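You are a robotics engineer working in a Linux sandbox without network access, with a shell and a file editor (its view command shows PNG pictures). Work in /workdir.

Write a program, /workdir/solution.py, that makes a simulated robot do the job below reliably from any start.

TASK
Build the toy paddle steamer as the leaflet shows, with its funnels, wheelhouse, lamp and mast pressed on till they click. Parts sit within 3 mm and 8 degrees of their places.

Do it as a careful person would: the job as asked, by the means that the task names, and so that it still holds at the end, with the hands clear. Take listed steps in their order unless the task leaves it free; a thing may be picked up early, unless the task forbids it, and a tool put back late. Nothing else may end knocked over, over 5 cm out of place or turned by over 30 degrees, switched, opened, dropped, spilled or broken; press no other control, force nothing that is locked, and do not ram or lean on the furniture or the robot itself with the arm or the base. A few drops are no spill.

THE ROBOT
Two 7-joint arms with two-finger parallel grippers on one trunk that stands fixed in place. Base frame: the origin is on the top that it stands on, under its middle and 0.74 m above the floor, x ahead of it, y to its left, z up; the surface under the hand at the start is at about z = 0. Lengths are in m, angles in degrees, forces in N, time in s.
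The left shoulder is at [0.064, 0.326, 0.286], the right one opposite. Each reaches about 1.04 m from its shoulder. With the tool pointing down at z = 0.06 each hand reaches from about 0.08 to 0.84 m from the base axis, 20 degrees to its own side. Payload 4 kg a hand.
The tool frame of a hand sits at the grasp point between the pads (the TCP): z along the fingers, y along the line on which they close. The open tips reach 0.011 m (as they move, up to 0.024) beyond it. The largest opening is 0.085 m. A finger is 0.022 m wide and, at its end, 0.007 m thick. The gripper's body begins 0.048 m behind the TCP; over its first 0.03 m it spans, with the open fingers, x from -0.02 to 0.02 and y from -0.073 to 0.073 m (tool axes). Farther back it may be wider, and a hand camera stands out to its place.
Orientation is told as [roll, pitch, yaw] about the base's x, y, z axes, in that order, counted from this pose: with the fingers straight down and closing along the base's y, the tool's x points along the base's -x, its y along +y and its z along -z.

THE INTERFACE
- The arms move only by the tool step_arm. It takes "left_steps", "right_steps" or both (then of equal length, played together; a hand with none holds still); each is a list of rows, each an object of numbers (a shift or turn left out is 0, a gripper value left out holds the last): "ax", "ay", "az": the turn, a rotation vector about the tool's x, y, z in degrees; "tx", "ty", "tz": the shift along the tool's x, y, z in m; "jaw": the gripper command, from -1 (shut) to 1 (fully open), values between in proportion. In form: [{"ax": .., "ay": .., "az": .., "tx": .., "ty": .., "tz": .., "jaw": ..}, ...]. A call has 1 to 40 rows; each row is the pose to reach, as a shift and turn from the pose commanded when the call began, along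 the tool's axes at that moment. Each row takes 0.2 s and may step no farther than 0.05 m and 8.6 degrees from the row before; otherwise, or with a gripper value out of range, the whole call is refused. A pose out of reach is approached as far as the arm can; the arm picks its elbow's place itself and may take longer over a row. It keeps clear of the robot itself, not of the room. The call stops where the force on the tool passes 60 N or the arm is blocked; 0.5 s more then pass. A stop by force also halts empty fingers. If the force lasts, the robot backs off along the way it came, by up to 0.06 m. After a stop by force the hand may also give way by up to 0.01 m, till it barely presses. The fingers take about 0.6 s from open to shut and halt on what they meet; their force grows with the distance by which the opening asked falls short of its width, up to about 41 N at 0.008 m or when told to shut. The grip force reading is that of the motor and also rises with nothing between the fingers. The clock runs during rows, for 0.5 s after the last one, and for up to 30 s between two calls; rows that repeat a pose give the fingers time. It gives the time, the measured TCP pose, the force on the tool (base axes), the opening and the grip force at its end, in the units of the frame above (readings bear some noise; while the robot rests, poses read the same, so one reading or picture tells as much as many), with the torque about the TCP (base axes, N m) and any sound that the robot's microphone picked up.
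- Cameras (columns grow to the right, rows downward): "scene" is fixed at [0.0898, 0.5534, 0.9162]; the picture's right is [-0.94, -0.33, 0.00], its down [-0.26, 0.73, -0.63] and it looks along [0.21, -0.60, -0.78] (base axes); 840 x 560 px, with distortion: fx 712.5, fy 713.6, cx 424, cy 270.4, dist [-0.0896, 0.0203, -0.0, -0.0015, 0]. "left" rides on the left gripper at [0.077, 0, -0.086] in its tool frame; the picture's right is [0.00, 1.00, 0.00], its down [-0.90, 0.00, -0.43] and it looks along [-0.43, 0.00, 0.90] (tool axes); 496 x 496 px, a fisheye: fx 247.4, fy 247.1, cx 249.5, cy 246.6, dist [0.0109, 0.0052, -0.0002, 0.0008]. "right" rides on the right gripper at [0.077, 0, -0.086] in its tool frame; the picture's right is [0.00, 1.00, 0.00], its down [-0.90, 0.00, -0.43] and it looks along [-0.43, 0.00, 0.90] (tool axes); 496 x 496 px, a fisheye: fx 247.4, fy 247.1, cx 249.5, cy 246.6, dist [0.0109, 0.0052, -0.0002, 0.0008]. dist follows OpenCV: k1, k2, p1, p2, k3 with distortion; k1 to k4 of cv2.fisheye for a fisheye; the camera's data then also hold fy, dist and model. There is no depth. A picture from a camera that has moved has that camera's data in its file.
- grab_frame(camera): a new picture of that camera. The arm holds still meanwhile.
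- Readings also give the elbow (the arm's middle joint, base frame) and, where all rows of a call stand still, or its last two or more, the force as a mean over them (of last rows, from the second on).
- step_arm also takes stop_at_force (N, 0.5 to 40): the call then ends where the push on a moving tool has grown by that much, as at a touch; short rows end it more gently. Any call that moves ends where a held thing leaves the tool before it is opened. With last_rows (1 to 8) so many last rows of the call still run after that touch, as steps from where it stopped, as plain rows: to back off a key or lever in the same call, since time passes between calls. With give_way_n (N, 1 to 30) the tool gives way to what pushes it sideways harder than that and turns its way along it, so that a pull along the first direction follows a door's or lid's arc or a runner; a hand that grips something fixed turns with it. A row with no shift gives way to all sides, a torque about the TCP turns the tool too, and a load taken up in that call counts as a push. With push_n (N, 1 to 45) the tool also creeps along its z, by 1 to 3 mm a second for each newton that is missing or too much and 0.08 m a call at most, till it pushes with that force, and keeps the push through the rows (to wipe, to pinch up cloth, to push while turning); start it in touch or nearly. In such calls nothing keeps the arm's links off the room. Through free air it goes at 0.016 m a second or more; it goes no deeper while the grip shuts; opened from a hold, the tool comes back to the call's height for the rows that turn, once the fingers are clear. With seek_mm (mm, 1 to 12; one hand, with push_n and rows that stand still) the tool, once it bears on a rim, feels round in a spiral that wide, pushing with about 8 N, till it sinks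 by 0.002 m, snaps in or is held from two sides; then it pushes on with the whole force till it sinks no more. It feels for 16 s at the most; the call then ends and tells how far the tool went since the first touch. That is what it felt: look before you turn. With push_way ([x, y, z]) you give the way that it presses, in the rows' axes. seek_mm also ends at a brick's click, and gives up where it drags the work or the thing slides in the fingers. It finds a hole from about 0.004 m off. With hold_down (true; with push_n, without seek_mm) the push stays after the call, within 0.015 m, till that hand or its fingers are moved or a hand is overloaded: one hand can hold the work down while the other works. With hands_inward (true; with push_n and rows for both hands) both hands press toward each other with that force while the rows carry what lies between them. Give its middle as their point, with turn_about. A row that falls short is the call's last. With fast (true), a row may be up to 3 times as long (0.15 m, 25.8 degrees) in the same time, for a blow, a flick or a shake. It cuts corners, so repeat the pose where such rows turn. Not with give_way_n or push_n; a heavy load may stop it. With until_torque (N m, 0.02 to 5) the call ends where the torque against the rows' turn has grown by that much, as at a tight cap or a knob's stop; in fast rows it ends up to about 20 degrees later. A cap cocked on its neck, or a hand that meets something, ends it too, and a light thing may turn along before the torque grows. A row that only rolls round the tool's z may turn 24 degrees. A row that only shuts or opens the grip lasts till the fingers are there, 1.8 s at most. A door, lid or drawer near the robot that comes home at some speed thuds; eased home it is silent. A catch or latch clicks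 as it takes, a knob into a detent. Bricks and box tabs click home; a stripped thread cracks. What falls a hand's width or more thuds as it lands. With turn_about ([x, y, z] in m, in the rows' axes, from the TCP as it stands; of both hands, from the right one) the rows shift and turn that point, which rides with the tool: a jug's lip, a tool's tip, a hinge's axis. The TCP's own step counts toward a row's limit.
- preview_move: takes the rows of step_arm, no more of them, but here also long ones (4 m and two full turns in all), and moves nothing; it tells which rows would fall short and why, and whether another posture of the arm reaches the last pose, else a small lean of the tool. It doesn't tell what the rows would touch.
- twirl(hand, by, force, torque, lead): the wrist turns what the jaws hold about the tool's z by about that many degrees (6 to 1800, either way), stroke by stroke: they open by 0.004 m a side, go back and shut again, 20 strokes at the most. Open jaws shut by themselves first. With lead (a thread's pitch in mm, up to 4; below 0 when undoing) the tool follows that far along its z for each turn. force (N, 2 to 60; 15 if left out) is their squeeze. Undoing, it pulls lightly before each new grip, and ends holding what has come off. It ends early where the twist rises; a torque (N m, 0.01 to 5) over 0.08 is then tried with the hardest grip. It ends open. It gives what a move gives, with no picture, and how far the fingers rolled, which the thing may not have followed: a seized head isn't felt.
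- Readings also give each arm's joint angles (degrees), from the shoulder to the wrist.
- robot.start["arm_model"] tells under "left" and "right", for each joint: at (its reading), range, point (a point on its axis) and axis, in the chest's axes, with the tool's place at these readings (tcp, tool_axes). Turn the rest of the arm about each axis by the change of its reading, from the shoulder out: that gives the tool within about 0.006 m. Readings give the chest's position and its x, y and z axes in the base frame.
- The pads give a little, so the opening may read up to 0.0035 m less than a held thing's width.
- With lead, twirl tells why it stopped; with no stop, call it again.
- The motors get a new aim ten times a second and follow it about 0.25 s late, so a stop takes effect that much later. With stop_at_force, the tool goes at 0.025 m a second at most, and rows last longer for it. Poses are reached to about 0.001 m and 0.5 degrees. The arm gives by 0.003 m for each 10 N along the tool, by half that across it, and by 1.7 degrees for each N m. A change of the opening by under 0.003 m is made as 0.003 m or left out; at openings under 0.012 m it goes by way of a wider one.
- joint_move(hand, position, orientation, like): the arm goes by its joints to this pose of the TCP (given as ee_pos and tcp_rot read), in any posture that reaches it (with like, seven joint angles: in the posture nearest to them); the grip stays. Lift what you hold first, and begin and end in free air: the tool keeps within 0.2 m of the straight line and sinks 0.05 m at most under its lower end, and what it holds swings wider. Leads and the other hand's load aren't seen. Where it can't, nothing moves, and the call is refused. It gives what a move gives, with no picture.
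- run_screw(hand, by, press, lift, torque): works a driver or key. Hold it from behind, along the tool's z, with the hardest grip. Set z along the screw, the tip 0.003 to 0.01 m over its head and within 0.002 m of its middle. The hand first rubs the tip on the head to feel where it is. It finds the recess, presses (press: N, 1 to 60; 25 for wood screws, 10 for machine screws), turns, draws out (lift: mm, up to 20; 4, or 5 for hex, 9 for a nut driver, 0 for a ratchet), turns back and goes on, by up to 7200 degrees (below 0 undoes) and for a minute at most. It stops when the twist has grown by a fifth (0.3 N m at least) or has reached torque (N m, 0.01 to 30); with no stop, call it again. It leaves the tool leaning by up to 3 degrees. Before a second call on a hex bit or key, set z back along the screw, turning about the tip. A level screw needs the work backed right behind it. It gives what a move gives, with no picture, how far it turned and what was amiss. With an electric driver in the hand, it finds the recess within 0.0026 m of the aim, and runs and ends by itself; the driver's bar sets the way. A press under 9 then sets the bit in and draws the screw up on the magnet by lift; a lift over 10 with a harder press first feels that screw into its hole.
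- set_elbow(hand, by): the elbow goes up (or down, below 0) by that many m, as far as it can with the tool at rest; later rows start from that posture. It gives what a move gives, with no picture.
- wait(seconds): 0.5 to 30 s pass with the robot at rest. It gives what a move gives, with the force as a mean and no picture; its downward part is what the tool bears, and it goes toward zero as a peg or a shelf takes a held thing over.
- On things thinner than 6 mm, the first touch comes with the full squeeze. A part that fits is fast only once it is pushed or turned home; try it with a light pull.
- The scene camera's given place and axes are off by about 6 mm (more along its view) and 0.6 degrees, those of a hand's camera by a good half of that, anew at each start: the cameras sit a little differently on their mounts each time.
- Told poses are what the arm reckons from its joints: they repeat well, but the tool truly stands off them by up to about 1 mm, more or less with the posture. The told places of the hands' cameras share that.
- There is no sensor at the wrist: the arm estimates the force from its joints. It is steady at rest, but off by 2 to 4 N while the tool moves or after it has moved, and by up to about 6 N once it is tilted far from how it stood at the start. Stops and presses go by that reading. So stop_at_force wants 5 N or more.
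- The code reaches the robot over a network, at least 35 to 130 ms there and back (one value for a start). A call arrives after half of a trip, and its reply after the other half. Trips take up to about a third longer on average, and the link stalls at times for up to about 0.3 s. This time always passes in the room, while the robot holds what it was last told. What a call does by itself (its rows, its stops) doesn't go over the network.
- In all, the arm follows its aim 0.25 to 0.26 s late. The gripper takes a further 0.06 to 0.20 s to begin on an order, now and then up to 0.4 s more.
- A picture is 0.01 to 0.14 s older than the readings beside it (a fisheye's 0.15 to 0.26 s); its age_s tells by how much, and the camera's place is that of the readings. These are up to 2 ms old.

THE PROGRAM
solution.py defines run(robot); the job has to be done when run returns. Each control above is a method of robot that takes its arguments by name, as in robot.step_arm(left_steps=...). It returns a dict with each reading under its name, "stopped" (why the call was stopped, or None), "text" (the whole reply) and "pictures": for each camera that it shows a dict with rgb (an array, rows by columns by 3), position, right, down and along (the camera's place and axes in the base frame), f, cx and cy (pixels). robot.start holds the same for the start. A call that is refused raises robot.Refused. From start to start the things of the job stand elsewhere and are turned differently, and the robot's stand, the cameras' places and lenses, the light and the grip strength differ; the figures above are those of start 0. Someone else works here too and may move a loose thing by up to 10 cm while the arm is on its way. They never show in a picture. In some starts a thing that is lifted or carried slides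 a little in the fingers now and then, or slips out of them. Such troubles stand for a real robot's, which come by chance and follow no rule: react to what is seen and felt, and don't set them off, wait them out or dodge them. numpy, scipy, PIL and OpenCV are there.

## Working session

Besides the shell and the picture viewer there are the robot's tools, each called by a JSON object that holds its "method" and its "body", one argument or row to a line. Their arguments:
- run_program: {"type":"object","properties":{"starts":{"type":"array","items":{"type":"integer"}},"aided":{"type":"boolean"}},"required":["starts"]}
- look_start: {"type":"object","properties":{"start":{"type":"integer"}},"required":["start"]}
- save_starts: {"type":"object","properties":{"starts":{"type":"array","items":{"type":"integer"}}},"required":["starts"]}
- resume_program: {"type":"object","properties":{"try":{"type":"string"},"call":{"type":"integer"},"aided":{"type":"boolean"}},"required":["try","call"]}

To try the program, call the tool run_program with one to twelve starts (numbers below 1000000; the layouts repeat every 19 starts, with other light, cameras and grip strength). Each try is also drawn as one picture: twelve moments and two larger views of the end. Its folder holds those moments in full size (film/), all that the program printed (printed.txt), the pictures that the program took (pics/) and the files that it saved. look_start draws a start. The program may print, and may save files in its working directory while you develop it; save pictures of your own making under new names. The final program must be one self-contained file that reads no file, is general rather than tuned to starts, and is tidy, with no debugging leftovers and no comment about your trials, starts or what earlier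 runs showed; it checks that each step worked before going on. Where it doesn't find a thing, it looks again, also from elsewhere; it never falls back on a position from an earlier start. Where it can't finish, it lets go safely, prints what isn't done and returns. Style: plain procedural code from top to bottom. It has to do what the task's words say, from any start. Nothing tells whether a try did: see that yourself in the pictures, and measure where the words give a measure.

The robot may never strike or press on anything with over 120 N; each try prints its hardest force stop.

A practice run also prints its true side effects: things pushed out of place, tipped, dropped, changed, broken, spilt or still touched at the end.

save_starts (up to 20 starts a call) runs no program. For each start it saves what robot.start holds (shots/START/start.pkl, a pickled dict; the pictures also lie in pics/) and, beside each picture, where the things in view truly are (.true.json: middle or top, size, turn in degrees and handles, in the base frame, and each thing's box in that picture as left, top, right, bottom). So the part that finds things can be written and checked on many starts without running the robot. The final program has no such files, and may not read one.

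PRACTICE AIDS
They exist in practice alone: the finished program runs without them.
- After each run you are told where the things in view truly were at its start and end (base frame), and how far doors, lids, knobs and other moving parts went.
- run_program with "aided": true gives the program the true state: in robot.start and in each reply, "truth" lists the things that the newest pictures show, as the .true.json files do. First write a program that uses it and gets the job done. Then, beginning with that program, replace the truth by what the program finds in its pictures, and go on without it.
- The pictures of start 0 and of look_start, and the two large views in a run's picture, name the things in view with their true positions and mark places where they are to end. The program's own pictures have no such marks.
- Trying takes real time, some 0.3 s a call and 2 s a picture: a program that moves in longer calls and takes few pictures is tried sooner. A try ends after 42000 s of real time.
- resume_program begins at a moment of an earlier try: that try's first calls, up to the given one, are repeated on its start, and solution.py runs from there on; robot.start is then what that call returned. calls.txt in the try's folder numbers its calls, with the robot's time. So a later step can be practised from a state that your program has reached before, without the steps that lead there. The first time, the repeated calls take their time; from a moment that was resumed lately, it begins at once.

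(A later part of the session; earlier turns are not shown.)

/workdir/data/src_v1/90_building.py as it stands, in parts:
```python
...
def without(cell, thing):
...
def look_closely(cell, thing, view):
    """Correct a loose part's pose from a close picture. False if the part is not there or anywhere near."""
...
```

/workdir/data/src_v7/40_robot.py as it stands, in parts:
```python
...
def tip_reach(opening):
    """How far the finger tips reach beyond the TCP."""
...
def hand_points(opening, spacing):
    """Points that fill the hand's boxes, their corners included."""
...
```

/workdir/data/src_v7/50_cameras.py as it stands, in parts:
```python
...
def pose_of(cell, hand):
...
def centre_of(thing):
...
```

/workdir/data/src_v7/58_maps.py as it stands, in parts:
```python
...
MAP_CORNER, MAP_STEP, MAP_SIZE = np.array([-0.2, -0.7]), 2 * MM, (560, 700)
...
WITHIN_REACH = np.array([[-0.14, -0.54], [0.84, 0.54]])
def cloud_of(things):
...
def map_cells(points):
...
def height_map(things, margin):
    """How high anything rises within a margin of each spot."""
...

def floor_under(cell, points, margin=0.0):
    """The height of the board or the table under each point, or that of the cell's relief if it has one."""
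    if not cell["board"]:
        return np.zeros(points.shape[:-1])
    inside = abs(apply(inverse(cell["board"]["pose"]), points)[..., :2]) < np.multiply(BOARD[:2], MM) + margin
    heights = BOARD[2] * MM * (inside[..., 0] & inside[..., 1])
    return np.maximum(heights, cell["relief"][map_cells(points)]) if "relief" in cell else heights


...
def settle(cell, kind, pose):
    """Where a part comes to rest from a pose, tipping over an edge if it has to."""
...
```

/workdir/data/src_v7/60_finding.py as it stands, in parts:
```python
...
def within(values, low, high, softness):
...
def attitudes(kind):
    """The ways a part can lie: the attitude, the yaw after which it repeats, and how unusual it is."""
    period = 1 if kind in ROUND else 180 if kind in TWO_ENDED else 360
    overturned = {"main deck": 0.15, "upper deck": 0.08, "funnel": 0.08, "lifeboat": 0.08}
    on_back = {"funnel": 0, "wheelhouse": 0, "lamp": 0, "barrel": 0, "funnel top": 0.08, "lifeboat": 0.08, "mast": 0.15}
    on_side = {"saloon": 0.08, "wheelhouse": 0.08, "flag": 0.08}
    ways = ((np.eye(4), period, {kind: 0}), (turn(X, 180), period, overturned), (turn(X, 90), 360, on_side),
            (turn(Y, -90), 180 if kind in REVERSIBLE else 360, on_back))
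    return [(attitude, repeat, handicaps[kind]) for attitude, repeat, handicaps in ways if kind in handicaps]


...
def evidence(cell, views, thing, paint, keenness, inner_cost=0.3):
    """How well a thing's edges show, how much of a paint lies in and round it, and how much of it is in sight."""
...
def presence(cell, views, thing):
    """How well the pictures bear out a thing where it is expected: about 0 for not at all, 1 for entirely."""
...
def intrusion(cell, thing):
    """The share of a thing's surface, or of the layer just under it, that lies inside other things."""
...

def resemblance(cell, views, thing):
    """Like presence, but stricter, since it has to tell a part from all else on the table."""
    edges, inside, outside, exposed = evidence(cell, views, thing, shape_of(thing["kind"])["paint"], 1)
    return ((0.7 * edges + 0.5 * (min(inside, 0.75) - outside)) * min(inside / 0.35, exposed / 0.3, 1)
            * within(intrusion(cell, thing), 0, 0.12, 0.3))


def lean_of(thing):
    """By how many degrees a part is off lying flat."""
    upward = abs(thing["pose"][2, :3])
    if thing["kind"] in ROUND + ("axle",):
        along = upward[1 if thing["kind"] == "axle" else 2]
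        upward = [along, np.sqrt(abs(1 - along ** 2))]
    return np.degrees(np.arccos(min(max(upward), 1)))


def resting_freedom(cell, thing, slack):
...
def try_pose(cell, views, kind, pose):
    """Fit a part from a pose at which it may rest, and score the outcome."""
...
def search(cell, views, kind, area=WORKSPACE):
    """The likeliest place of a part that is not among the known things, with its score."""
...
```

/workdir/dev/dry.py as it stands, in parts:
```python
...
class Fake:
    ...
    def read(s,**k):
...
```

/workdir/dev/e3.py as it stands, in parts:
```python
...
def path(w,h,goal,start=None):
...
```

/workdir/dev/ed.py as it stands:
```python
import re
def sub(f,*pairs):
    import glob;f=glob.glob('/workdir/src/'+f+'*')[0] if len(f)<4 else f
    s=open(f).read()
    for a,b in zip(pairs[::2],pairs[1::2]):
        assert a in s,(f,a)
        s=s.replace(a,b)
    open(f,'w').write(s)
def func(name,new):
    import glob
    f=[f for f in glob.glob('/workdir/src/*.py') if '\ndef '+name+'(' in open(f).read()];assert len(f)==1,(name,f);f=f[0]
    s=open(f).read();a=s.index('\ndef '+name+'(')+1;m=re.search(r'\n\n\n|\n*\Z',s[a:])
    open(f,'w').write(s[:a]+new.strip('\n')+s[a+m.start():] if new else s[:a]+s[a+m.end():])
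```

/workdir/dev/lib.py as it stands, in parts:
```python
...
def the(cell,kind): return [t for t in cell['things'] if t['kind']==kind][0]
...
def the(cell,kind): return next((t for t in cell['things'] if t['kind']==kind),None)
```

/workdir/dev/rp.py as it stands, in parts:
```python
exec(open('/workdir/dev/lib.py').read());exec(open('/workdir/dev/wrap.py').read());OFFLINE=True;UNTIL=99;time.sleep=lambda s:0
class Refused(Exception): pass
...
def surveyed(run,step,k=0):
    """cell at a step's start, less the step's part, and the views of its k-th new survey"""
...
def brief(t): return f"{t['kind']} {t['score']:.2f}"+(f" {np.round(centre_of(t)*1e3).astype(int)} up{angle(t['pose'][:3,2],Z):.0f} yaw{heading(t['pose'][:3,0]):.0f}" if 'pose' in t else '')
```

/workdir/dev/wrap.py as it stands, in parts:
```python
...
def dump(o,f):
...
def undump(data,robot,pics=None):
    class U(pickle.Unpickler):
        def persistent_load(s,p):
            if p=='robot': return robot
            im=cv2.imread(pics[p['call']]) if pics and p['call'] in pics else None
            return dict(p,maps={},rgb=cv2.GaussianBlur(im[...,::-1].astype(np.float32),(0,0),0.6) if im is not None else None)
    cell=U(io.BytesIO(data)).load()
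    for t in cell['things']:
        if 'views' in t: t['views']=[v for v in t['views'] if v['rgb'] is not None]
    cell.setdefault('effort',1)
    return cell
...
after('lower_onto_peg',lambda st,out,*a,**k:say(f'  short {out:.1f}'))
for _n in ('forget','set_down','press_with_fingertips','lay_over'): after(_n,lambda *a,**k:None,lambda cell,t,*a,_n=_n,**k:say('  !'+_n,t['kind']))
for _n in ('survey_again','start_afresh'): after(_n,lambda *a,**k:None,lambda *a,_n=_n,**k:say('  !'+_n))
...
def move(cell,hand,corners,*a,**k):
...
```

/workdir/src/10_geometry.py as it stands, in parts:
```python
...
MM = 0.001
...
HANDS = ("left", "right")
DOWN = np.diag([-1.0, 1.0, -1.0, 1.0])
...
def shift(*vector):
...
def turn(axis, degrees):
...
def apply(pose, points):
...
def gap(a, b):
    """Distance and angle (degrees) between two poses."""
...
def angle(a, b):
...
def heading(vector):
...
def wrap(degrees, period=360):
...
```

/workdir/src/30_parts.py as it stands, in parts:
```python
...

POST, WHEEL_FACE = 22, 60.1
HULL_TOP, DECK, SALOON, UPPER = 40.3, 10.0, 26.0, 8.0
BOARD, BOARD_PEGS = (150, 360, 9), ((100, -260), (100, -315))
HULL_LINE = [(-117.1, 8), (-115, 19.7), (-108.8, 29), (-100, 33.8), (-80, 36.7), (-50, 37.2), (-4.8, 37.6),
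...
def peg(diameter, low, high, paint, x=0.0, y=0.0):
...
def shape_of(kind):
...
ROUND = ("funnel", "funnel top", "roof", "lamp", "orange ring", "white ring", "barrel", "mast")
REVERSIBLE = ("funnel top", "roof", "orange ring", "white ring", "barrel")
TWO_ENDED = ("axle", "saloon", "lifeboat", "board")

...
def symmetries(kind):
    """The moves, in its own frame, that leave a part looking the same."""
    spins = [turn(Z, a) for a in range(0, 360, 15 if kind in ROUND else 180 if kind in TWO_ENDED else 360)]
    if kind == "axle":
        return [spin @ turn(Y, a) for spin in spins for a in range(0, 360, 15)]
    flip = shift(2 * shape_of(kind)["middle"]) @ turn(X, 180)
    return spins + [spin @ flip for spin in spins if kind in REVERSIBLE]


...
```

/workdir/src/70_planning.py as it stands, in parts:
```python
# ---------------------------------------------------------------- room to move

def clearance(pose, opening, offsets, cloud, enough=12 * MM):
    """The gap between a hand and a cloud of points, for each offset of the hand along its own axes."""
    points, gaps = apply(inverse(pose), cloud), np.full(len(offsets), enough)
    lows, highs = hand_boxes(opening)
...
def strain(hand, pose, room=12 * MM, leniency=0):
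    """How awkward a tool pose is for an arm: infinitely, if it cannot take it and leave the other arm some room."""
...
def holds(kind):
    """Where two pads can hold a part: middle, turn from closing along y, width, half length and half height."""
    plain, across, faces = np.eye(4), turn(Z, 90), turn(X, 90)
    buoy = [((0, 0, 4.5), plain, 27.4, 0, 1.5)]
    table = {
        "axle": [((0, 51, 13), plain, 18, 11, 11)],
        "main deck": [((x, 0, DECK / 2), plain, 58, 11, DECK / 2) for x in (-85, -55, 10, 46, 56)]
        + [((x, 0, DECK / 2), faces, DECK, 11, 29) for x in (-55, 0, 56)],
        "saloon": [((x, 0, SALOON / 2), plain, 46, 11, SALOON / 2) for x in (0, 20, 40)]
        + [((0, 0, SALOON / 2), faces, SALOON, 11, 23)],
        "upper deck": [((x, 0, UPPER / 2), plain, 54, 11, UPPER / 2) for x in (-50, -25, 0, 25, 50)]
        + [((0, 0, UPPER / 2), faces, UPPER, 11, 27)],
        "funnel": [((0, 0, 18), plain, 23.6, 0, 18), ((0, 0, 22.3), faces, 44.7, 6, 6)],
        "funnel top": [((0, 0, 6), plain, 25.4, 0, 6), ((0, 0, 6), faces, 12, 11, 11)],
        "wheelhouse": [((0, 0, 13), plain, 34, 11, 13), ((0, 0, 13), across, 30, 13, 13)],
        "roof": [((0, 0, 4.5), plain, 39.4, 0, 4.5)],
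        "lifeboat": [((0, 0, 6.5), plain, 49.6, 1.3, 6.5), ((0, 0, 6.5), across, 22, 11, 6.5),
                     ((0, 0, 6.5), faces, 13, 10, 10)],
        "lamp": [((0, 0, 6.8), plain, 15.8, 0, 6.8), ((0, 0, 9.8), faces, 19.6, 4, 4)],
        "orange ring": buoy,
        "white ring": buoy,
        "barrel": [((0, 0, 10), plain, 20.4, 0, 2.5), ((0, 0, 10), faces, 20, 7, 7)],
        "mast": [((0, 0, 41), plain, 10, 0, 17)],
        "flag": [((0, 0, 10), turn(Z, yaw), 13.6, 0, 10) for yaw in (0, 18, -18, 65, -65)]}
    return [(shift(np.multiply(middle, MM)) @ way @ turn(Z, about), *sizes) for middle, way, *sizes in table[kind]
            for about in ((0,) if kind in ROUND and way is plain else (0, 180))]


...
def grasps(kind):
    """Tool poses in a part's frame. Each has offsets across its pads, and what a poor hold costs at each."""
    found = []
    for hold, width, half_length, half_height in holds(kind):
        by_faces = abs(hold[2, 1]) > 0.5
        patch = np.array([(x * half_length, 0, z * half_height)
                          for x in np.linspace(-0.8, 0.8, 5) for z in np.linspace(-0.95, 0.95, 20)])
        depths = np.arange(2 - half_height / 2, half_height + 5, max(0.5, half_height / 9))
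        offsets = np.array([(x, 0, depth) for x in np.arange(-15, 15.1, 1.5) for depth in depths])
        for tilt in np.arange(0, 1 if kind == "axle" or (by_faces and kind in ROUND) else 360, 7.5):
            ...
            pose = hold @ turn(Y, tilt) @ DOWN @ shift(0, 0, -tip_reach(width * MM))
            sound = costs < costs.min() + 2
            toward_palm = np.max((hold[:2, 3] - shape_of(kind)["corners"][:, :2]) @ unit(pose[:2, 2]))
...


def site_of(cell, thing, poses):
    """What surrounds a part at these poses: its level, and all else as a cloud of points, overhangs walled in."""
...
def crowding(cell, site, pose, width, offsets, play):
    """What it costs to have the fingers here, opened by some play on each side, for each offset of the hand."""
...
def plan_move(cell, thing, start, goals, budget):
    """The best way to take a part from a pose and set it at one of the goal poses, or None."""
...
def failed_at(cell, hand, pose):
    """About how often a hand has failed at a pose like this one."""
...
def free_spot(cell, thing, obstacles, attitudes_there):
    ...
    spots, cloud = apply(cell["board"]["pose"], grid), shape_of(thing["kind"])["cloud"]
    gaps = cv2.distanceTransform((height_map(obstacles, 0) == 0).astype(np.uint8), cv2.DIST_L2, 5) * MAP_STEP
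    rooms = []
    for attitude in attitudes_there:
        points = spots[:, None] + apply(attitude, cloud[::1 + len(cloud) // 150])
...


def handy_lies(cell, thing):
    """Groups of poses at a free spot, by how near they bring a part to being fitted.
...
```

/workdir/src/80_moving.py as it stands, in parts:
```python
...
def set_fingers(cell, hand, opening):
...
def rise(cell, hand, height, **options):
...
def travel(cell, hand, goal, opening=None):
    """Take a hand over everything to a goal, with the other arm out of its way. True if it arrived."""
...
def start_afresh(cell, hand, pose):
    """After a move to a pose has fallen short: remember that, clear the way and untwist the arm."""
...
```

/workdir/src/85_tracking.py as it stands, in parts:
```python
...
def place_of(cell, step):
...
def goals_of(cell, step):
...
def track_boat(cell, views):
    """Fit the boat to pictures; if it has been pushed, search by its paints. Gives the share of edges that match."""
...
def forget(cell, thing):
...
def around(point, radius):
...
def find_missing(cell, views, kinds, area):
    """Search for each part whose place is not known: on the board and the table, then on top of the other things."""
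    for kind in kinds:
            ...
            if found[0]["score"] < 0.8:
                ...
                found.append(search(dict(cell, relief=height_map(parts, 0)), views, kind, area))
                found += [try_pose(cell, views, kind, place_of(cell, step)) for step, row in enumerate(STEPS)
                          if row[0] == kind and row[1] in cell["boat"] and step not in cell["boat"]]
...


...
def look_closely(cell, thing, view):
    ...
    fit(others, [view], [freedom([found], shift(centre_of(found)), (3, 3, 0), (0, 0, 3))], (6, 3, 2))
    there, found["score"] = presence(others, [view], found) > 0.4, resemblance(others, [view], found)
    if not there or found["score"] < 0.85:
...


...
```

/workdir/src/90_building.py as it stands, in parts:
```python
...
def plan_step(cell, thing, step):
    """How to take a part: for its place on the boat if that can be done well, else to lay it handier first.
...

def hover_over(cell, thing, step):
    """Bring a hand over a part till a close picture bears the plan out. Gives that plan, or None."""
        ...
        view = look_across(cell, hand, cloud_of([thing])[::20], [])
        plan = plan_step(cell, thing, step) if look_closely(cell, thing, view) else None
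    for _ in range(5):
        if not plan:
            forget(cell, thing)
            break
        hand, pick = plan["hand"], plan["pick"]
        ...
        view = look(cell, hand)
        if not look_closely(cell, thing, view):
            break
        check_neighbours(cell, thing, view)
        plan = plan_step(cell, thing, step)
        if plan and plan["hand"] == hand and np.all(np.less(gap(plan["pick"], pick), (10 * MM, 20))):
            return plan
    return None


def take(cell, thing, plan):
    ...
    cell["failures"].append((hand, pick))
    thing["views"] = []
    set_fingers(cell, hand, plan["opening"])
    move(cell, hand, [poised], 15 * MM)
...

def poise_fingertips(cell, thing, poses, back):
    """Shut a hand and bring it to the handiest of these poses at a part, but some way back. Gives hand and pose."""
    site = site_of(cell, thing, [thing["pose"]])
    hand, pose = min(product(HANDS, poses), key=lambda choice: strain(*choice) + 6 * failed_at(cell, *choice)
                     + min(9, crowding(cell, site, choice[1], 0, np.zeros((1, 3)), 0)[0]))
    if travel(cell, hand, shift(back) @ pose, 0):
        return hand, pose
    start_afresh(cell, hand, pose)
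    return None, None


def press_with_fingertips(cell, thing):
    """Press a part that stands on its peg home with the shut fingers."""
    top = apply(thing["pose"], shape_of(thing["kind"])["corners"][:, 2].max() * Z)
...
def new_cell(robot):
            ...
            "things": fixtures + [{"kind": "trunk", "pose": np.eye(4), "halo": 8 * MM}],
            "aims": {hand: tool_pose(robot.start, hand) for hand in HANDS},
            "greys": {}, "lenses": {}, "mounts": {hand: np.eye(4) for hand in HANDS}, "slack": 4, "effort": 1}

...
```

View /workdir/pics/a.png

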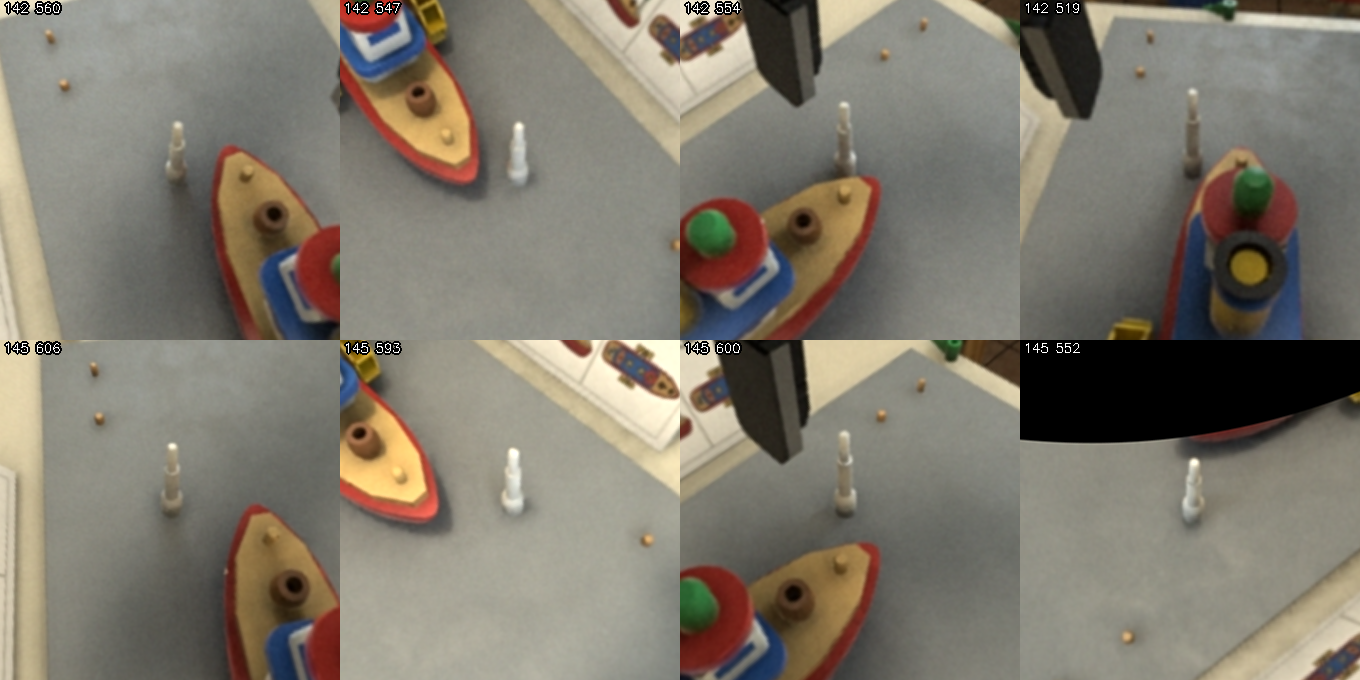

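```bash
cd /workdir && cat > /tmp/t.py <<'EOF'
exec(open('/workdir/dev/rp.py').read())
for run,c in [(r,c) for r,c in (('036_start142',(340,-168)),('036_start145',(357,-188)),('036_start141',(370,-208)),('036_start147',(355,-130))) if r[-3:] in sys.argv]:
    for k in range(3):
        T,cell,V=surveyed(run,16,k);cell['effort']=2;track_boat(cell,V);p=np.array(c)*MM
        a=search(cell,V,'mast',around(p,0.1));b=search(cell,V,'mast',around(p,0.04));on=try_pose(cell,V,'mast',place_of(cell,16));up=try_pose(cell,V,'mast',shift(3*MM*Z)@place_of(cell,16))
        B=cloud_of([cell['board']])[:,:2];bd=search(cell,V,'mast',np.array([B.min(0)+.02,B.max(0)-.02]))
        print(run,k,*[brief(t) for t in (a,b,bd,on,up)],sep=' | ',flush=True)
EOF
export OMP_NUM_THREADS=1; (python /tmp/t.py 142 145 > /tmp/o1 2>&1 &  python /tmp/t.py 141 147 > /tmp/o2 2>&1; wait); cat /tmp/o1 /tmp/o2 | sed 's/mast //g'
```

```text
036_start142 | 0 | 0.61 [ 341 -168   50] up0 yaw-0 | 0.61 [ 341 -168   50] up0 yaw-0 | 0.61 [ 341 -168   50] up0 yaw24 | -0.00 [ 305 -136  100] up4 yaw-90 | 0.00 [ 305 -137  107] up4 yaw-87
036_start142 | 1 | 0.17 [ 341 -169   50] up0 yaw6 | 0.17 [ 341 -169   50] up0 yaw6 | 0.17 [ 341 -169   50] up0 yaw6 | 0.00 [ 305 -136   97] up4 yaw-90 | 0.00 [ 305 -135  101] up5 yaw-91
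036_start142 | 2 | 0.14 [ 340 -169   50] up0 yaw0 | 0.14 [ 340 -169   50] up0 yaw0 | 0.14 [ 340 -169   50] up0 yaw0 | -0.00 [ 306 -135  100] up6 yaw-90 | 0.00 [ 306 -135  103] up4 yaw-89
036_start145 | 0 | 0.71 [ 358 -188   50] up0 yaw-17 | 0.71 [ 358 -188   50] up0 yaw-17 | 0.71 [ 358 -188   50] up0 yaw-26 | 0.00 [ 305 -136  101] up3 yaw-91 | 0.00 [ 306 -136  108] up4 yaw-90
036_start145 | 1 | 0.58 [ 358 -188   50] up0 yaw-12 | 0.58 [ 358 -188   50] up0 yaw-12 | 0.58 [ 358 -188   50] up0 yaw-12 | -0.00 [ 306 -138  100] up2 yaw-89 | 0.00 [ 306 -137  102] up3 yaw-90
036_start145 | 2 | 0.57 [ 358 -188   50] up0 yaw14 | 0.57 [ 358 -188   50] up0 yaw14 | 0.27 [ 355 -193   50] up0 yaw36 | 0.00 [ 306 -135  101] up6 yaw-89 | 0.00 [ 306 -135  103] up6 yaw-89
036_start141 | 0 | 0.73 [ 372 -208   50] up0 yaw12 | 0.73 [ 372 -208   50] up0 yaw12 | 0.73 [ 372 -208   50] up0 yaw13 | -0.00 [ 304 -134   99] up5 yaw-91 | 0.00 [ 305 -134  105] up3 yaw-91
036_start141 | 1 | 0.66 [ 372 -208   50] up0 yaw33 | 0.66 [ 372 -208   50] up0 yaw33 | 0.66 [ 372 -208   50] up0 yaw12 | -0.00 [ 304 -135  100] up3 yaw-91 | -0.00 [ 305 -134  102] up2 yaw-90
036_start141 | 2 | 0.54 [ 372 -208   50] up0 yaw24 | 0.54 [ 372 -208   50] up0 yaw24 | 0.55 [ 372 -208   50] up0 yaw24 | -0.01 [ 305 -134   99] up6 yaw-90 | -0.00 [ 306 -133  103] up4 yaw-91
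036_start147 | 0 | 0.00 [ 457 -340   50] up0 yaw1 | 0.00 [ 457 -340   50] up0 yaw1 | 0.07 [317   0  50] up0 yaw4 | 0.38 [ 356 -130  103] up0 yaw-93 | 0.39 [ 356 -130  103] up0 yaw-88
036_start147 | 1 | 0.03 [ 461 -281   50] up0 yaw0 | 0.03 [ 461 -281   50] up0 yaw0 | 0.03 [ 461 -281   50] up0 yaw0 | 0.28 [ 356 -131  103] up1 yaw-91 | 0.29 [ 356 -130  103] up1 yaw-89
036_start147 | 2 | 0.00 [ 457 -340   50] up0 yaw0 | 0.00 [ 457 -340   50] up0 yaw0 | 0.00 [ 457 -340   50] up0 yaw0 | 0.31 [ 356 -130  104] up0 yaw-94 | 0.30 [ 356 -130  104] up0 yaw-99
```

```bash
cd /workdir && cat > /tmp/t.py <<'EOF'
exec(open('/workdir/dev/rp.py').read())
def ev(t): return brief(t).split(' up')[0]+(f" p{presence(cell,t['views'],t):.2f} {np.array(evidence(cell,t['views'],t,'white',1))}" if 'pose' in t else '')
for run,c in [(r,c) for r,c in (('036_start142',(340,-168)),('036_start145',(357,-188)),('036_start141',(370,-208)),('036_start147',(355,-130))) if r[-3:] in sys.argv]:
    for k in range(4):
        T,cell,V=surveyed(run,16,k);cell['effort']=2;track_boat(cell,V);p=np.array(c)*MM
        a=search(cell,V,'mast',around(p,0.1));on=try_pose(cell,V,'mast',place_of(cell,16));b=search(cell,V,'mast',WITHIN_REACH)
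        print(run[-3:],*[ev(t) for t in (a,on,b)],sep=' | ',flush=True)
EOF
export OMP_NUM_THREADS=1; (python /tmp/t.py 142 145 > /tmp/o1 2>&1 &  python /tmp/t.py 141 147 > /tmp/o2 2>&1; wait); cat /tmp/o1 /tmp/o2 | sed 's/mast //g; s/  */ /g'; grep -h "found.*mast" runs/036*/log.txt runs/02[12]*/log.txt | grep -o "mast [^;]*" | awk '{printf "%s ", $2}'; echo; grep -c "forget mast" runs/036*/log.txt runs/021*/log.txt | awk -F: '{printf "%s ", $2}'
```

```text
142 | 0.61 [ 341 -168 50] p0.68 [0.5 0.5 0. 0.9] | -0.00 [ 305 -136 100] p0.02 [-0. 0. 0. 0.9] | 0.26 [485 108 41] p0.29 [0.2 0.6 0.4 0.9]
142 | 0.17 [ 341 -169 50] p0.69 [0.4 0.1 0. 0.9] | 0.00 [ 305 -136 97] p0.13 [0.1 0. 0. 0.9] | 0.24 [487 107 41] p0.32 [0.3 0.7 0.5 0.9]
142 | 0.14 [ 340 -169 50] p0.56 [0.3 0.1 0. 0.9] | -0.00 [ 306 -135 100] p0.03 [-0. 0. 0. 0.9] | 0.20 [ 484 -116 41] p0.20 [0.1 0.8 0.6 0.9]
142 | 0.56 [ 341 -168 50] p0.56 [0.4 0.5 0. 0.9] | 0.00 [ 304 -135 99] p0.08 [0.1 0. 0. 0.9] | 0.23 [ 487 -152 41] p0.24 [0.2 0.6 0.4 0.9]
145 | 0.71 [ 358 -188 50] p0.74 [0.6 0.5 0. 0.9] | 0.00 [ 305 -136 101] p0.04 [0. 0. 0. 0.9] | 0.35 [ 486 -144 41] p0.35 [0.3 0.7 0.5 0.9]
145 | 0.58 [ 358 -188 50] p0.72 [0.5 0.4 0. 0.9] | -0.00 [ 306 -138 100] p0.06 [0. 0. 0. 0.9] | 0.33 [ 489 -144 41] p0.38 [0.3 0.8 0.6 0.9]
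145 | 0.57 [ 358 -188 50] p0.67 [0.5 0.4 0. 0.9] | 0.00 [ 306 -135 101] p0.03 [0. 0. 0. 0.9] | 0.36 [486 81 41] p0.40 [0.3 0.7 0.4 0.9]
145 | 0.72 [ 358 -188 50] p0.75 [0.6 0.5 0. 0.9] | 0.00 [ 306 -136 99] p0.08 [0.1 0. 0. 0.9] | 0.33 [ 488 -145 41] p0.41 [0.3 0.7 0.5 0.9]
141 | 0.73 [ 372 -208 50] p0.74 [0.6 0.6 0.1 0.9] | -0.00 [ 304 -134 99] p0.04 [0. 0. 0. 0.9] | 0.22 [ 492 -115 41] p0.25 [0.2 0.6 0.4 0.9]
141 | 0.66 [ 372 -208 50] p0.75 [0.6 0.4 0. 0.9] | -0.00 [ 304 -135 100] p0.03 [0. 0.1 0.1 0.9] | 0.31 [490 104 41] p0.32 [0.3 0.7 0.4 0.9]
141 | 0.54 [ 372 -208 50] p0.65 [0.5 0.4 0. 0.9] | -0.01 [ 305 -134 99] p0.03 [0. 0.1 0.1 0.9] | 0.30 [492 112 41] p0.41 [0.3 0.5 0.3 0.9]
141 | 0.69 [ 372 -208 50] p0.66 [0.5 0.5 0.1 0.9] | 0.01 [ 304 -134 102] p0.10 [0.1 0.1 0.1 0.9] | 0.26 [492 35 41] p0.25 [0.2 0.6 0.3 0.9]
147 | 0.00 [ 457 -340 50] p0.10 [0.1 0. 0. 0.9] | 0.38 [ 356 -130 103] p0.77 [0.5 0.3 0.1 0.9] | 0.38 [767 164 41] p0.27 [0.2 0.6 0.2 0.9]
147 | 0.03 [ 461 -281 50] p0.09 [0.1 0.2 0.2 0.9] | 0.28 [ 356 -131 103] p0.68 [0.5 0.2 0. 0.9] | 0.61 [ 858 -546 41] p0.42 [0.4 0.7 0.1 0.8]
147 | 0.00 [ 457 -340 50] p0.06 [0. 0. 0. 0.9] | 0.31 [ 356 -130 104] p0.67 [0.5 0.2 0. 0.9] | 0.31 [531 -61 8] p0.43 [0.4 0.7 0.4 1. ]
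147 | 0.00 [ 458 -339 50] p0.04 [0. 0. 0. 0.9] | 0.14 [ 356 -131 103] p0.65 [0.4 0.1 0. 0.9] | 0.51 [-192 413 41] p0.44 [0.4 0.7 0.2 0.9]
0.85 0.78 0.79 0.84 0.78 0.81 0.78 0.69 0.69 0.72 0.74 0.61 0.58 0.79 0.71 0.62 0.81 0.78 0.67 0.74 0.76 0.66 0.64 0.54 0.40 0.78 0.74 0.73 0.64 0.72 0.76 0.74 0.61 0.49 0.50 0.69 0.68 0.65 0.61 0.70 0.73 0.77 0.74 0.75 0.80 0.80 0.82 0.78 0.74 0.81 0.71 0.63 0.72 0.81 0.71 0.76 0.81 0.71 0.70 0.72 0.68 0.72 0.68 0.78 0.75 0.74 0.71 0.74 0.73 0.70 0.73 0.65 0.85 0.73 0.74 0.72 0.68 0.65 0.73 0.70 0.74 0.77 0.68 0.76 0.65 0.79 0.75 0.81 0.72 0.72 0.78 0.69 0.76 0.75 0.72 0.71 0.66 0.64 0.74 0.72 0.64 0.66 0.72 0.75 0.72 0.68 0.63 0.67 0.74 0.65 0.49 0.78 0.77 0.76 0.81 0.67 0.90 0.77 0.78 0.72 0.80 
5 3 3 3 2 5 3 6 4 4 3 1 0 0 1 1 0 0 0 4 
```

```bash
cd /workdir && cat > /tmp/e.py <<'EOF'
import sys;sys.path.insert(0,'/workdir/dev')
from ed import *
sub('30','"white ring", "barrel")\nTWO','"white ring", "barrel", "flag")\nTWO','shift(2 * shape_of(kind)["middle"])','shift(2 * shape_of(kind)["middle"] * Z)')
sub('70','sound = costs < costs.min() + 2','sound = costs < costs.min() + (14 if kind == "flag" else 2)',
'''for yaw in (0, 18, -18, 65, -65)]}''','''for yaw in (0, 18, -18, 64, -64)]
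        + [((0, 0, 10), faces, 20, 5, 5)]}''')
func('resemblance','''
def resemblance(cell, views, thing):
    """Like presence, but stricter, since it has to tell a part from all else on the table.

    The mast's upright sides are mostly in shade, so it need not look white.
    """
    edges, inside, outside, exposed = evidence(cell, views, thing, shape_of(thing["kind"])["paint"], 1)
    if thing["kind"] == "mast":
        score = presence(cell, views, thing) - outside
    else:
        score = (0.7 * edges + 0.5 * (min(inside, 0.75) - outside)) * min(inside / 0.35, exposed / 0.3, 1)
    return score * within(intrusion(cell, thing), 0, 0.12, 0.3)
''')
sub('85','''                found += [try_pose(cell, views, kind, place_of(cell, step)) for''','''                found += [search(cell, views, kind, around(spot, 0.08 + shape_of(kind)["radius"]))
                          for which, spot in cell["last held"].items() if which == kind]
                found += [try_pose(cell, views, kind, place_of(cell, step)) for''',
'''"""Search for each part whose place is not known: on the board and the table, then on top of the other things."""''',
'''"""Search for each part whose place is not known: on the table, on other things, where last held, on its peg."""''')
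sub('90','''    thing["views"] = []
    set_fingers(cell, hand, max(''','''    thing["views"], cell["last held"][thing["kind"]] = [], centre_of(thing)
    set_fingers(cell, hand, max(''','''for hand in HANDS},
            "greys"''','''for hand in HANDS}, "last held": {},
            "greys"''')
sub('/workdir/dev/wrap.py',"cell.setdefault('effort',1)","cell.setdefault('effort',1);cell.setdefault('last held',{})")
EOF
python /tmp/e.py; cat > /tmp/t.py <<'EOF'
exec(open('/workdir/dev/rp.py').read())
import os
for r in sys.argv[1:]:
    f=f'/workdir/data/flag{r}.pkl'
    if not os.path.exists(f):
        T,cell,V=surveyed('036_start'+r,17,0);cell['effort']=2;track_boat(cell,V);find_missing(cell,V,['flag'],WITHIN_REACH);dump(cell,f)
    cell=undump(open(f,'rb').read(),None);t=the(cell,'flag');print(r,t['pose'][2,:3])
    p=plan_step(cell,t,17)
    if p:
        g=inverse(p['gripped'])@p['pick'];tip=tip_reach(p['width']);print(' corners',apply(g,np.array([[.011,0,tip],[-.011,0,tip]])).ravel()*1e3,'y',g[:3,1],'up at place',(p['place']@inverse(g))[2,:3])
EOF
export OMP_NUM_THREADS=1; (python /tmp/t.py 141 143 144 > /tmp/o1 2>&1 &  python /tmp/t.py 147 149 > /tmp/o2 2>&1; wait); cat /tmp/o1 /tmp/o2 | sed 's/  */ /g' | tr '\n' ' ' | sed 's/ plan flag None/ N/g; s/ found/\nfound/g'
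```

```text
found 11s flag 0.93 [ 363 -162 13] 90 141 [0.1 1. 0. ]  N 4.7s  N 18.6s  plan flag (5.24, 'right', 32, 9, 0) 4.8s  corners [18.5 -3.9 10. -3.5 -3.9 10. ] y [-0. 0. 1.] up at place [-0. 1. 0.] 
found 8s flag 0.89 [ 236 -197 13] 90 143 [ 0.2 1. -0. ]  N 4.3s  N 13.9s  plan flag (3.14, 'right', 32, 24, 15) 2.7s  corners [-4.2 -3.5 10. 17. 2.2 10. ] y [-0. -0. -1.] up at place [-0. 1. 0.] 
found 7s flag 0.95 [ 468 -211 16] 98 144 [-0. 1. -0.1]  N 4.2s  N 17.2s  plan flag (4.71, 'right', 32, 8, 0) 4.3s  corners [ 5. -2.8 10. -17. -2.8 10. ] y [-0. 0. 1.] up at place [-0. 1. 0.] 
found 11s flag 0.94 [ 425 -180 14] 91 147 [ 0.1 1. -0. ]  N 4.6s  N 16.6s  plan flag (2.95, 'right', 32, 16, 8) 2.8s  corners [-6.1 -3.1 10. 15.7 -0.2 10. ] y [-0. -0. -1.] up at place [-0. 1. 0.] 
found 10s flag 0.88 [ 335 -277 14] 90 149 [0.2 1. 0. ]  plan flag (7.48, 'right', 26, 68, 22) 3.2s  !way flag [12. 26.1 95.8]  corners [ 8. 16.4 5.7 -0.9 -1.9 14.1] y [ 0.9 -0.4 -0. ] up at place [-0. 0. 1.] 
```

```bash
cd /workdir && cat > /tmp/e.py <<'EOF'
import sys;sys.path.insert(0,'/workdir/dev')
from ed import *
sub('30','''POST, WHEEL_FACE = 22, 60.1
''','''POST, WHEEL_FACE = 22, 60.1
ON_PENNANT = turn(Y, -10.8) @ turn(X, 90)
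''')
sub('60','''"wheelhouse": 0.08, "flag": 0.08}''','''"wheelhouse": 0.08}''','''else 360, on_back))''','''else 360, on_back), (ON_PENNANT, 360, {"flag": 0.08}))''',
'''        upward = [along, np.sqrt(abs(1 - along ** 2))]
''','''        upward = [along, np.sqrt(abs(1 - along ** 2))]
    if thing["kind"] == "flag":
        upward = [upward[2], upward @ ON_PENNANT[2, :3]]
''')
EOF
python /tmp/e.py; rm data/flag1*.pkl; cat >> /tmp/t.py <<'EOF'
        if not p['direct']:
            t['pose']=settle(cell,'flag',p['place']@inverse(g));t['laid']=1;p=plan_step(cell,t,17)
            g=inverse(p['gripped'])@p['pick'];tip=tip_reach(p['width']);print(p['direct'],' corners',apply(g,np.array([[.011,0,tip],[-.011,0,tip]])).ravel()*1e3,'y',g[:3,1],'up at place',(p['place']@inverse(g))[2,:3])
EOF
export OMP_NUM_THREADS=1; (python /tmp/t.py 141 143 144 > /tmp/o1 2>&1 &  python /tmp/t.py 147 149 > /tmp/o2 2>&1; wait); cat /tmp/o1 /tmp/o2 | sed 's/  */ /g' | tr '\n' ' ' | sed 's/ plan flag None/ N/g; s/ found/\nfound/g'
```

```text
found 8s flag 0.95 [ 363 -162 14] 90 141 [0.2 1. 0. ]  N 4.3s  N 19.3s  plan flag (4.63, 'right', 26, 21, 21) 4.6s  !way flag [ 23.3 -12. 96.5]  corners [-1. -2. 11.6 1.5 3.1 32.9] y [ 0.9 -0.4 0. ] up at place [0.2 1. 0. ]  N 3.3s  N 17.1s  plan flag (2.72, 'right', 32, 11, 11) 2.6s False corners [-9.5 -2.8 10. 12.5 -2.8 10. ] y [ 0. -0. -1.] up at place [0.2 1. 0. ] 
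found 7s flag 0.92 [ 236 -196 14] 90 143 [0.2 1. 0. ]  N 3.7s  N 13.4s  plan flag (3.23, 'right', 32, 26, 26) 2.7s  corners [-4.1 -4. 10. 17.2 1.7 10. ] y [-0. -0. -1.] up at place [0.2 1. 0. ]  N 3.1s  N 14.8s  plan flag (2.69, 'right', 32, 11, 11) 2.7s False corners [-9.5 -2.8 10. 12.5 -2.8 10. ] y [-0. -0. -1.] up at place [0.2 1. 0. ] 
found 9s flag 0.94 [ 468 -211 16] 98 144 [-0. 1. -0.1]  N 4.5s  N 22.0s  plan flag (3.96, 'right', 32, 13, 3) 4.0s  corners [-17.2 -0. 10. 4.7 -2.9 10. ] y [-0. -0. -1.] up at place [0.2 1. 0. ]  N 3.4s  N 17.8s  plan flag (2.72, 'right', 32, 11, 11) 3.8s False corners [-9.5 -2.8 10. 12.5 -2.8 10. ] y [ 0. -0. -1.] up at place [0.2 1. 0. ] 
found 8s flag 0.95 [ 424 -180 14] 90 147 [ 0.2 1. -0. ]  N 5.0s  N 16.3s  plan flag (2.82, 'right', 32, 11, 11) 3.4s  corners [-9.5 -2.8 10. 12.5 -2.8 10. ] y [ 0. -0. -1.] up at place [0.2 1. 0. ]  N 4.8s  N 16.7s  plan flag (2.71, 'right', 32, 11, 11) 2.7s False corners [-9.5 -2.8 10. 12.5 -2.8 10. ] y [-0. -0. -1.] up at place [0.2 1. 0. ] 
found 10s flag 0.88 [ 335 -277 14] 90 149 [0.2 1. 0. ]  plan flag (7.13, 'right', 26, 68, 22) 2.7s  !way flag [10.9 23.8 96.5]  corners [ 7.8 16. 4.7 -1.1 -2.3 13.1] y [ 0.9 -0.4 -0. ] up at place [-0. 0. 1.] 
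```

```bash
cd /workdir && cat > /tmp/t.py <<'EOF'
exec(open('/workdir/dev/rp.py').read())
def say(*a): pass
def show(t):
    for name,goals in (('direct',goals_of(cell,17)),('up',handy_lies(cell,t)[0])):
        t0=time.time();p=plan_move(cell,t,t['pose'],goals,18)
        if not p: print('  ',name,None);continue
        g=inverse(t['pose'])@p['pick'];tip=tip_reach(p['width']);h=p['hand']
        print('  ',name,h,f"{p['cost']:.1f} strain {strain(h,p['pick']):.1f} {strain(h,p['place']):.1f} tilt {angle(p['pick'][:3,2],-Z):.0f} {angle(p['place'][:3,2],-Z):.0f} low {apply(p['pick'],hand_points(p['width'],1.))[:,2].min()*1e3:.1f} open {p['opening']*1e3:.0f}",apply(g,np.array([[.011,0,tip],[-.011,0,tip]])).ravel()*1e3,f'{time.time()-t0:.0f}s')
for r in sys.argv[1:]:
    cell=undump(open(f'/workdir/data/flag{r}.pkl','rb').read(),None);t=the(cell,'flag');print(r);show(t)
    for k in (0,):
        t['pose']=handy_lies(cell,t)[1][k];print(' at',centre_of(t)*1e3);show(t)
EOF
export OMP_NUM_THREADS=1; (python /tmp/t.py 141 143 > /tmp/o1 2>&1 &  python /tmp/t.py 147 144 > /tmp/o2 2>&1; wait); cat /tmp/o1 /tmp/o2 | sed 's/  */ /g'
```

```text
141
 direct right 9.2 strain 1.7 0.8 tilt 40 53 low 9.8 open 26 [ 4.8 9.8 0.7 -1.1 -2.2 18.2] 5s
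 up right 8.0 strain 0.8 0.9 tilt 40 53 low 9.8 open 26 [ 4.8 9.8 19.3 -1.1 -2.2 1.8] 21s
 at [ 365.3 -219. 13.6]
 direct None
 up right 8.7 strain 1.6 0.9 tilt 40 53 low 9.8 open 26 [ 4.8 9.8 19.3 -1.1 -2.2 1.8] 19s
143
 direct right 8.9 strain 0.4 1.9 tilt 40 53 low 9.8 open 26 [-1.1 -2.2 18.2 4.8 9.8 0.7] 5s
 up None
 at [ 356.1 -229.5 13.6]
 direct None
 up right 8.5 strain 1.5 0.8 tilt 40 53 low 9.8 open 26 [ 4.8 9.8 19.3 -1.1 -2.2 1.8] 16s
147
 direct None
 up None
 at [ 365.3 -239.1 13.6]
 direct None
 up right 8.8 strain 1.7 0.8 tilt 40 53 low 9.8 open 26 [ 4.8 9.8 19.3 -1.1 -2.2 1.8] 19s
144
 direct None
 up None
 at [ 364.5 -219.7 13.6]
 direct None
 up right 8.1 strain 1.8 0.6 tilt 47 45 low 9.8 open 26 [ 5.7 11.8 18.8 -1.1 -2.2 3.3] 20s
```

```bash
cd /workdir && cat > /tmp/e.py <<'EOF'
import sys;sys.path.insert(0,'/workdir/dev')
from ed import *
sub('70','sound = costs < costs.min() + (14 if kind == "flag" else 2)','sound = costs < costs.min() + 2',
'''for yaw in (0, 18, -18, 64, -64)]
        + [((0, 0, 10), faces, 20, 5, 5)]}''','''for yaw in (0, 18, -18)]
        + [((0, 0, 10), turn(Z, yaw), 13.6, 6, 10) for yaw in (64, -64)] + [((0, 0, 10), faces, 20, 5, 5)]}''',
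'''    gaps = cv2.distanceTransform((height_map(obstacles, 0) == 0).astype(np.uint8), cv2.DIST_L2, 5) * MAP_STEP
    rooms = []
''','''    gaps, rooms = gap_map(obstacles, 0), []
''')
sub('58','''def floor_under(''','''def gap_map(things, level):
    """How far each spot is from anything that rises over a level."""
    return cv2.distanceTransform((height_map(things, 0) <= level).astype(np.uint8), cv2.DIST_L2, 5) * MAP_STEP


def floor_under(''')
s=open('/workdir/src/90_building.py').read();a=s.index('def poise_fingertips');b=s.index('def press_with_fingertips');P=s[a:b]
sub('90',P,'','def hover_over(',P+'''def draw_out(cell, thing):
    """Draw a part that the fingers cannot get round toward open ground, with their shut tips on top of it."""
    cloud, others = cloud_of([thing]), without(cell, thing)["things"]
    gaps, obstacles = gap_map(others, centre_of(thing)[2]), cloud_of(others)
    way = max((turn(Z, bearing)[:3, 0] for bearing in range(0, 360, 15)),
              key=lambda way: sum(np.sqrt(gaps[map_cells(cloud + mm * MM * way)]).mean() for mm in (8, 20, 40)))
    top, poses = np.r_[centre_of(thing)[:2], cloud[:, 2].max()], []
    for lean, yaw in product((0, 20, 40), range(0, 360, 45)):
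        attitude = turn(np.cross(Z, way), lean) @ turn(Z, heading(way) + yaw) @ DOWN
        tips = apply(attitude, hand_points(0, 1.0))
        pose = shift(top - tips[tips[:, 2] < tips[:, 2].min() + MM].mean(0)) @ attitude
        if strain(min(HANDS, key=lambda hand: strain(hand, pose)), pose) < np.inf and clearance(pose, 0, np.zeros((1, 3)), obstacles)[0] > MM:
            poses.append(pose)
    hand, pose = poise_fingertips(cell, thing, poses, 30 * MM * Z)
    if hand:
        move(cell, hand, [shift(-5 * MM * Z) @ pose], 2 * MM, stop_at_force=6)
        pressed = shift(-MM * Z) @ pose_of(cell, hand)
        move(cell, hand, [pressed, shift(40 * MM * way) @ pressed], 3 * MM, stop_at_force=20)
        rise(cell, hand, 50 * MM, step=15 * MM)


def hover_over(''',
'''        if strain(min(HANDS, key=lambda hand: strain(hand, pose)), pose) < np.inf and clearance(''','''        if clearance(''',
'''        plan = plan_step(cell, thing, step) if look_closely(cell, thing, view) else None
    for _ in range(5):
        if not plan:
            forget(cell, thing)
''','''        if not look_closely(cell, thing, view):
            return None
        plan = plan_step(cell, thing, step)
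    for _ in range(5):
        if not plan:
            draw_out(cell, thing)
            forget(cell, thing)
''')
func('poise_fingertips','''
def poise_fingertips(cell, thing, poses, back):
    """Shut a hand and bring it to the handiest of these poses at a part, but some way back. Gives hand and pose."""
    site = site_of(cell, thing, [thing["pose"]])
    choices = [choice for choice in product(HANDS, poses) if strain(*choice) < np.inf]
    if choices:
        hand, pose = min(choices, key=lambda choice: strain(*choice) + 6 * failed_at(cell, *choice)
                         + min(9, crowding(cell, site, choice[1], 0, np.zeros((1, 3)), 0)[0]))
        if travel(cell, hand, shift(back) @ pose, 0):
            return hand, pose
        start_afresh(cell, hand, pose)
    return None, None
''')
sub('70','np.zeros((1, 3))','NO_OFFSET','''room to move
''','''room to move

NO_OFFSET = np.zeros((1, 3))

''')
sub('90','np.zeros((1, 3))','NO_OFFSET')
EOF
python /tmp/e.py; export OMP_NUM_THREADS=1; (python /tmp/t.py 141 143 > /tmp/o1 2>&1 &  python /tmp/t.py 147 144 > /tmp/o2 2>&1; wait); cat /tmp/o1 /tmp/o2 | sed 's/  */ /g'; for s in 141 143 144 147 149; do grep -A4 "DROP flag" runs/036_start$s/log.txt | grep let_go | cut -c1-30; done
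```

```text
141
 direct right 7.3 strain 1.7 0.8 tilt 40 53 low 9.8 open 26 [ 4.8 9.8 0.7 -1.1 -2.2 18.2] 4s
 up right 6.1 strain 0.8 0.9 tilt 40 53 low 9.8 open 26 [ 4.8 9.8 19.3 -1.1 -2.2 1.8] 19s
 at [ 365.3 -219. 13.6]
 direct None
 up right 6.7 strain 1.6 0.9 tilt 40 53 low 9.8 open 26 [ 4.8 9.8 19.3 -1.1 -2.2 1.8] 24s
143
 direct right 7.0 strain 0.4 1.9 tilt 40 53 low 9.8 open 26 [-1.1 -2.2 18.2 4.8 9.8 0.7] 7s
 up None
 at [ 356.1 -229.5 13.6]
 direct None
 up right 5.6 strain inf 0.5 tilt 54 38 low 10.1 open 26 [ 6.7 13.8 18. -0.9 -1.9 4.6] 21s
147
 direct None
 up None
 at [ 365.3 -239.1 13.6]
 direct None
 up right 6.9 strain 1.7 0.8 tilt 40 53 low 9.8 open 26 [ 4.8 9.8 19.3 -1.1 -2.2 1.8] 23s
144
 direct None
 up None
 at [ 364.5 -219.7 13.6]
 direct None
 up right 6.1 strain 1.8 0.6 tilt 47 45 low 9.8 open 26 [ 5.7 11.8 18.8 -1.1 -2.2 3.3] 20s
    778 1852s/4397 r let_go 4 
    645 1558s/3987 r let_go 4 
    538 1234s/3276 r let_go 4 
    827 1903s/4599 r let_go 4 
    664 1572s/4022 r let_go 4 
```

```bash
cd /workdir && cat > /tmp/e.py <<'EOF'
import sys;sys.path.insert(0,'/workdir/dev')
from ed import *
sub('90','''            draw_out(cell, thing)
''','''            if gap(thing["pose"], place_of(cell, step))[0] > 30 * MM:
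                draw_out(cell, thing)
''')
sub('/workdir/dev/wrap.py',"'lay_over'): after","'lay_over','draw_out'): after")
EOF
python /tmp/e.py; python dev/mm.py 036_start141:778:99 036_start143:645:99 036_start144:538:99 036_start147:827:99 036_start149:664:99 036_start140:341:12 036_start142:485:17
```

```text
036_start141:778:99 766 1852.4
036_start143:645:99 633 1558.3
036_start144:538:99 527 1234.0
036_start147:827:99 815 1903.4
036_start149:664:99 651 1571.9
036_start140:341:12 331 747.4
036_start142:485:17 474 1206.3
```

{"method": "resume_program", "body": {
  "try": "036_start144",
  "call": 538
}}

```text
start 144: the program ran to its end; ended at 1510 s after 96 calls; force stops 0; side effects: none; picture: runs/037_start144/film.png
truly, at the start (base frame, m): paddle wheel axle middle [0.176, 0.25, 0.037], turned -148.0 degrees; main deck middle [0.407, -0.048, 0.025], turned -84.0 degrees; boat saloon middle [0.2, -0.02, 0.022], turned -90.0 degrees; upper deck middle [0.225, -0.282, 0.018], turned -174.0 degrees; funnel top middle [0.341, 0.354, 0.006], turned 44.0 degrees; funnel top middle [0.148, -0.362, 0.012], turned 92.0 degrees; wheelhouse roof middle [0.469, 0.272, 0.01], turned -115.0 degrees; lifeboat middle [0.206, -0.18, 0.016], turned 84.0 degrees; lifebuoy ring middle [0.215, 0.119, 0.014], turned -33.0 degrees; lifebuoy ring middle [0.233, -0.116, 0.014], turned -163.0 degrees; cargo barrel middle [0.281, -0.392, 0.01], turned 42.0 degrees; boat flag middle [0.468, -0.39, 0.01], turned 3.0 degrees; boat funnel middle [0.403, 0.14, 0.021], turned 61.0 degrees; boat funnel middle [0.375, -0.214, 0.021], turned -50.0 degrees; boat wheelhouse middle [0.347, 0.21, 0.024], turned 136.0 degrees; boat lamp middle [0.403, 0.194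, 0.017], turned 91.0 degrees
truly, at the end (base frame, m): paddle wheel axle middle [0.305, -0.003, 0.041], turned 88.0 degrees; main deck middle [0.304, -0.022, 0.065], turned -90.0 degrees; boat saloon middle [0.304, -0.003, 0.072], turned -90.0 degrees; upper deck middle [0.304, -0.003, 0.094], turned -90.0 degrees; funnel top middle [0.304, 0.018, 0.137], turned 115.0 degrees; funnel top middle [0.304, -0.025, 0.137], turned 53.0 degrees; wheelhouse roof middle [0.304, -0.058, 0.125], turned -180.0 degrees; lifeboat middle [0.303, 0.053, 0.101], turned 90.0 degrees; lifebuoy ring middle [0.303, 0.089, 0.064], turned -51.0 degrees; lifebuoy ring middle [0.303, 0.089, 0.073], turned -67.0 degrees; cargo barrel middle [0.305, -0.1, 0.069], turned 57.0 degrees; boat flag middle [0.305, -0.121, 0.129], turned -90.0 degrees; boat funnel middle [0.305, 0.019, 0.117], turned -165.0 degrees; boat funnel middle [0.305, -0.025, 0.117], turned 170.0 degrees; boat wheelhouse middle [0.304, -0.059, 0.116], turned -90.0 degrees; boat lamp middle [0.304, -0.059, 0.139], turned -177.0 degrees
The steamer is built.
```

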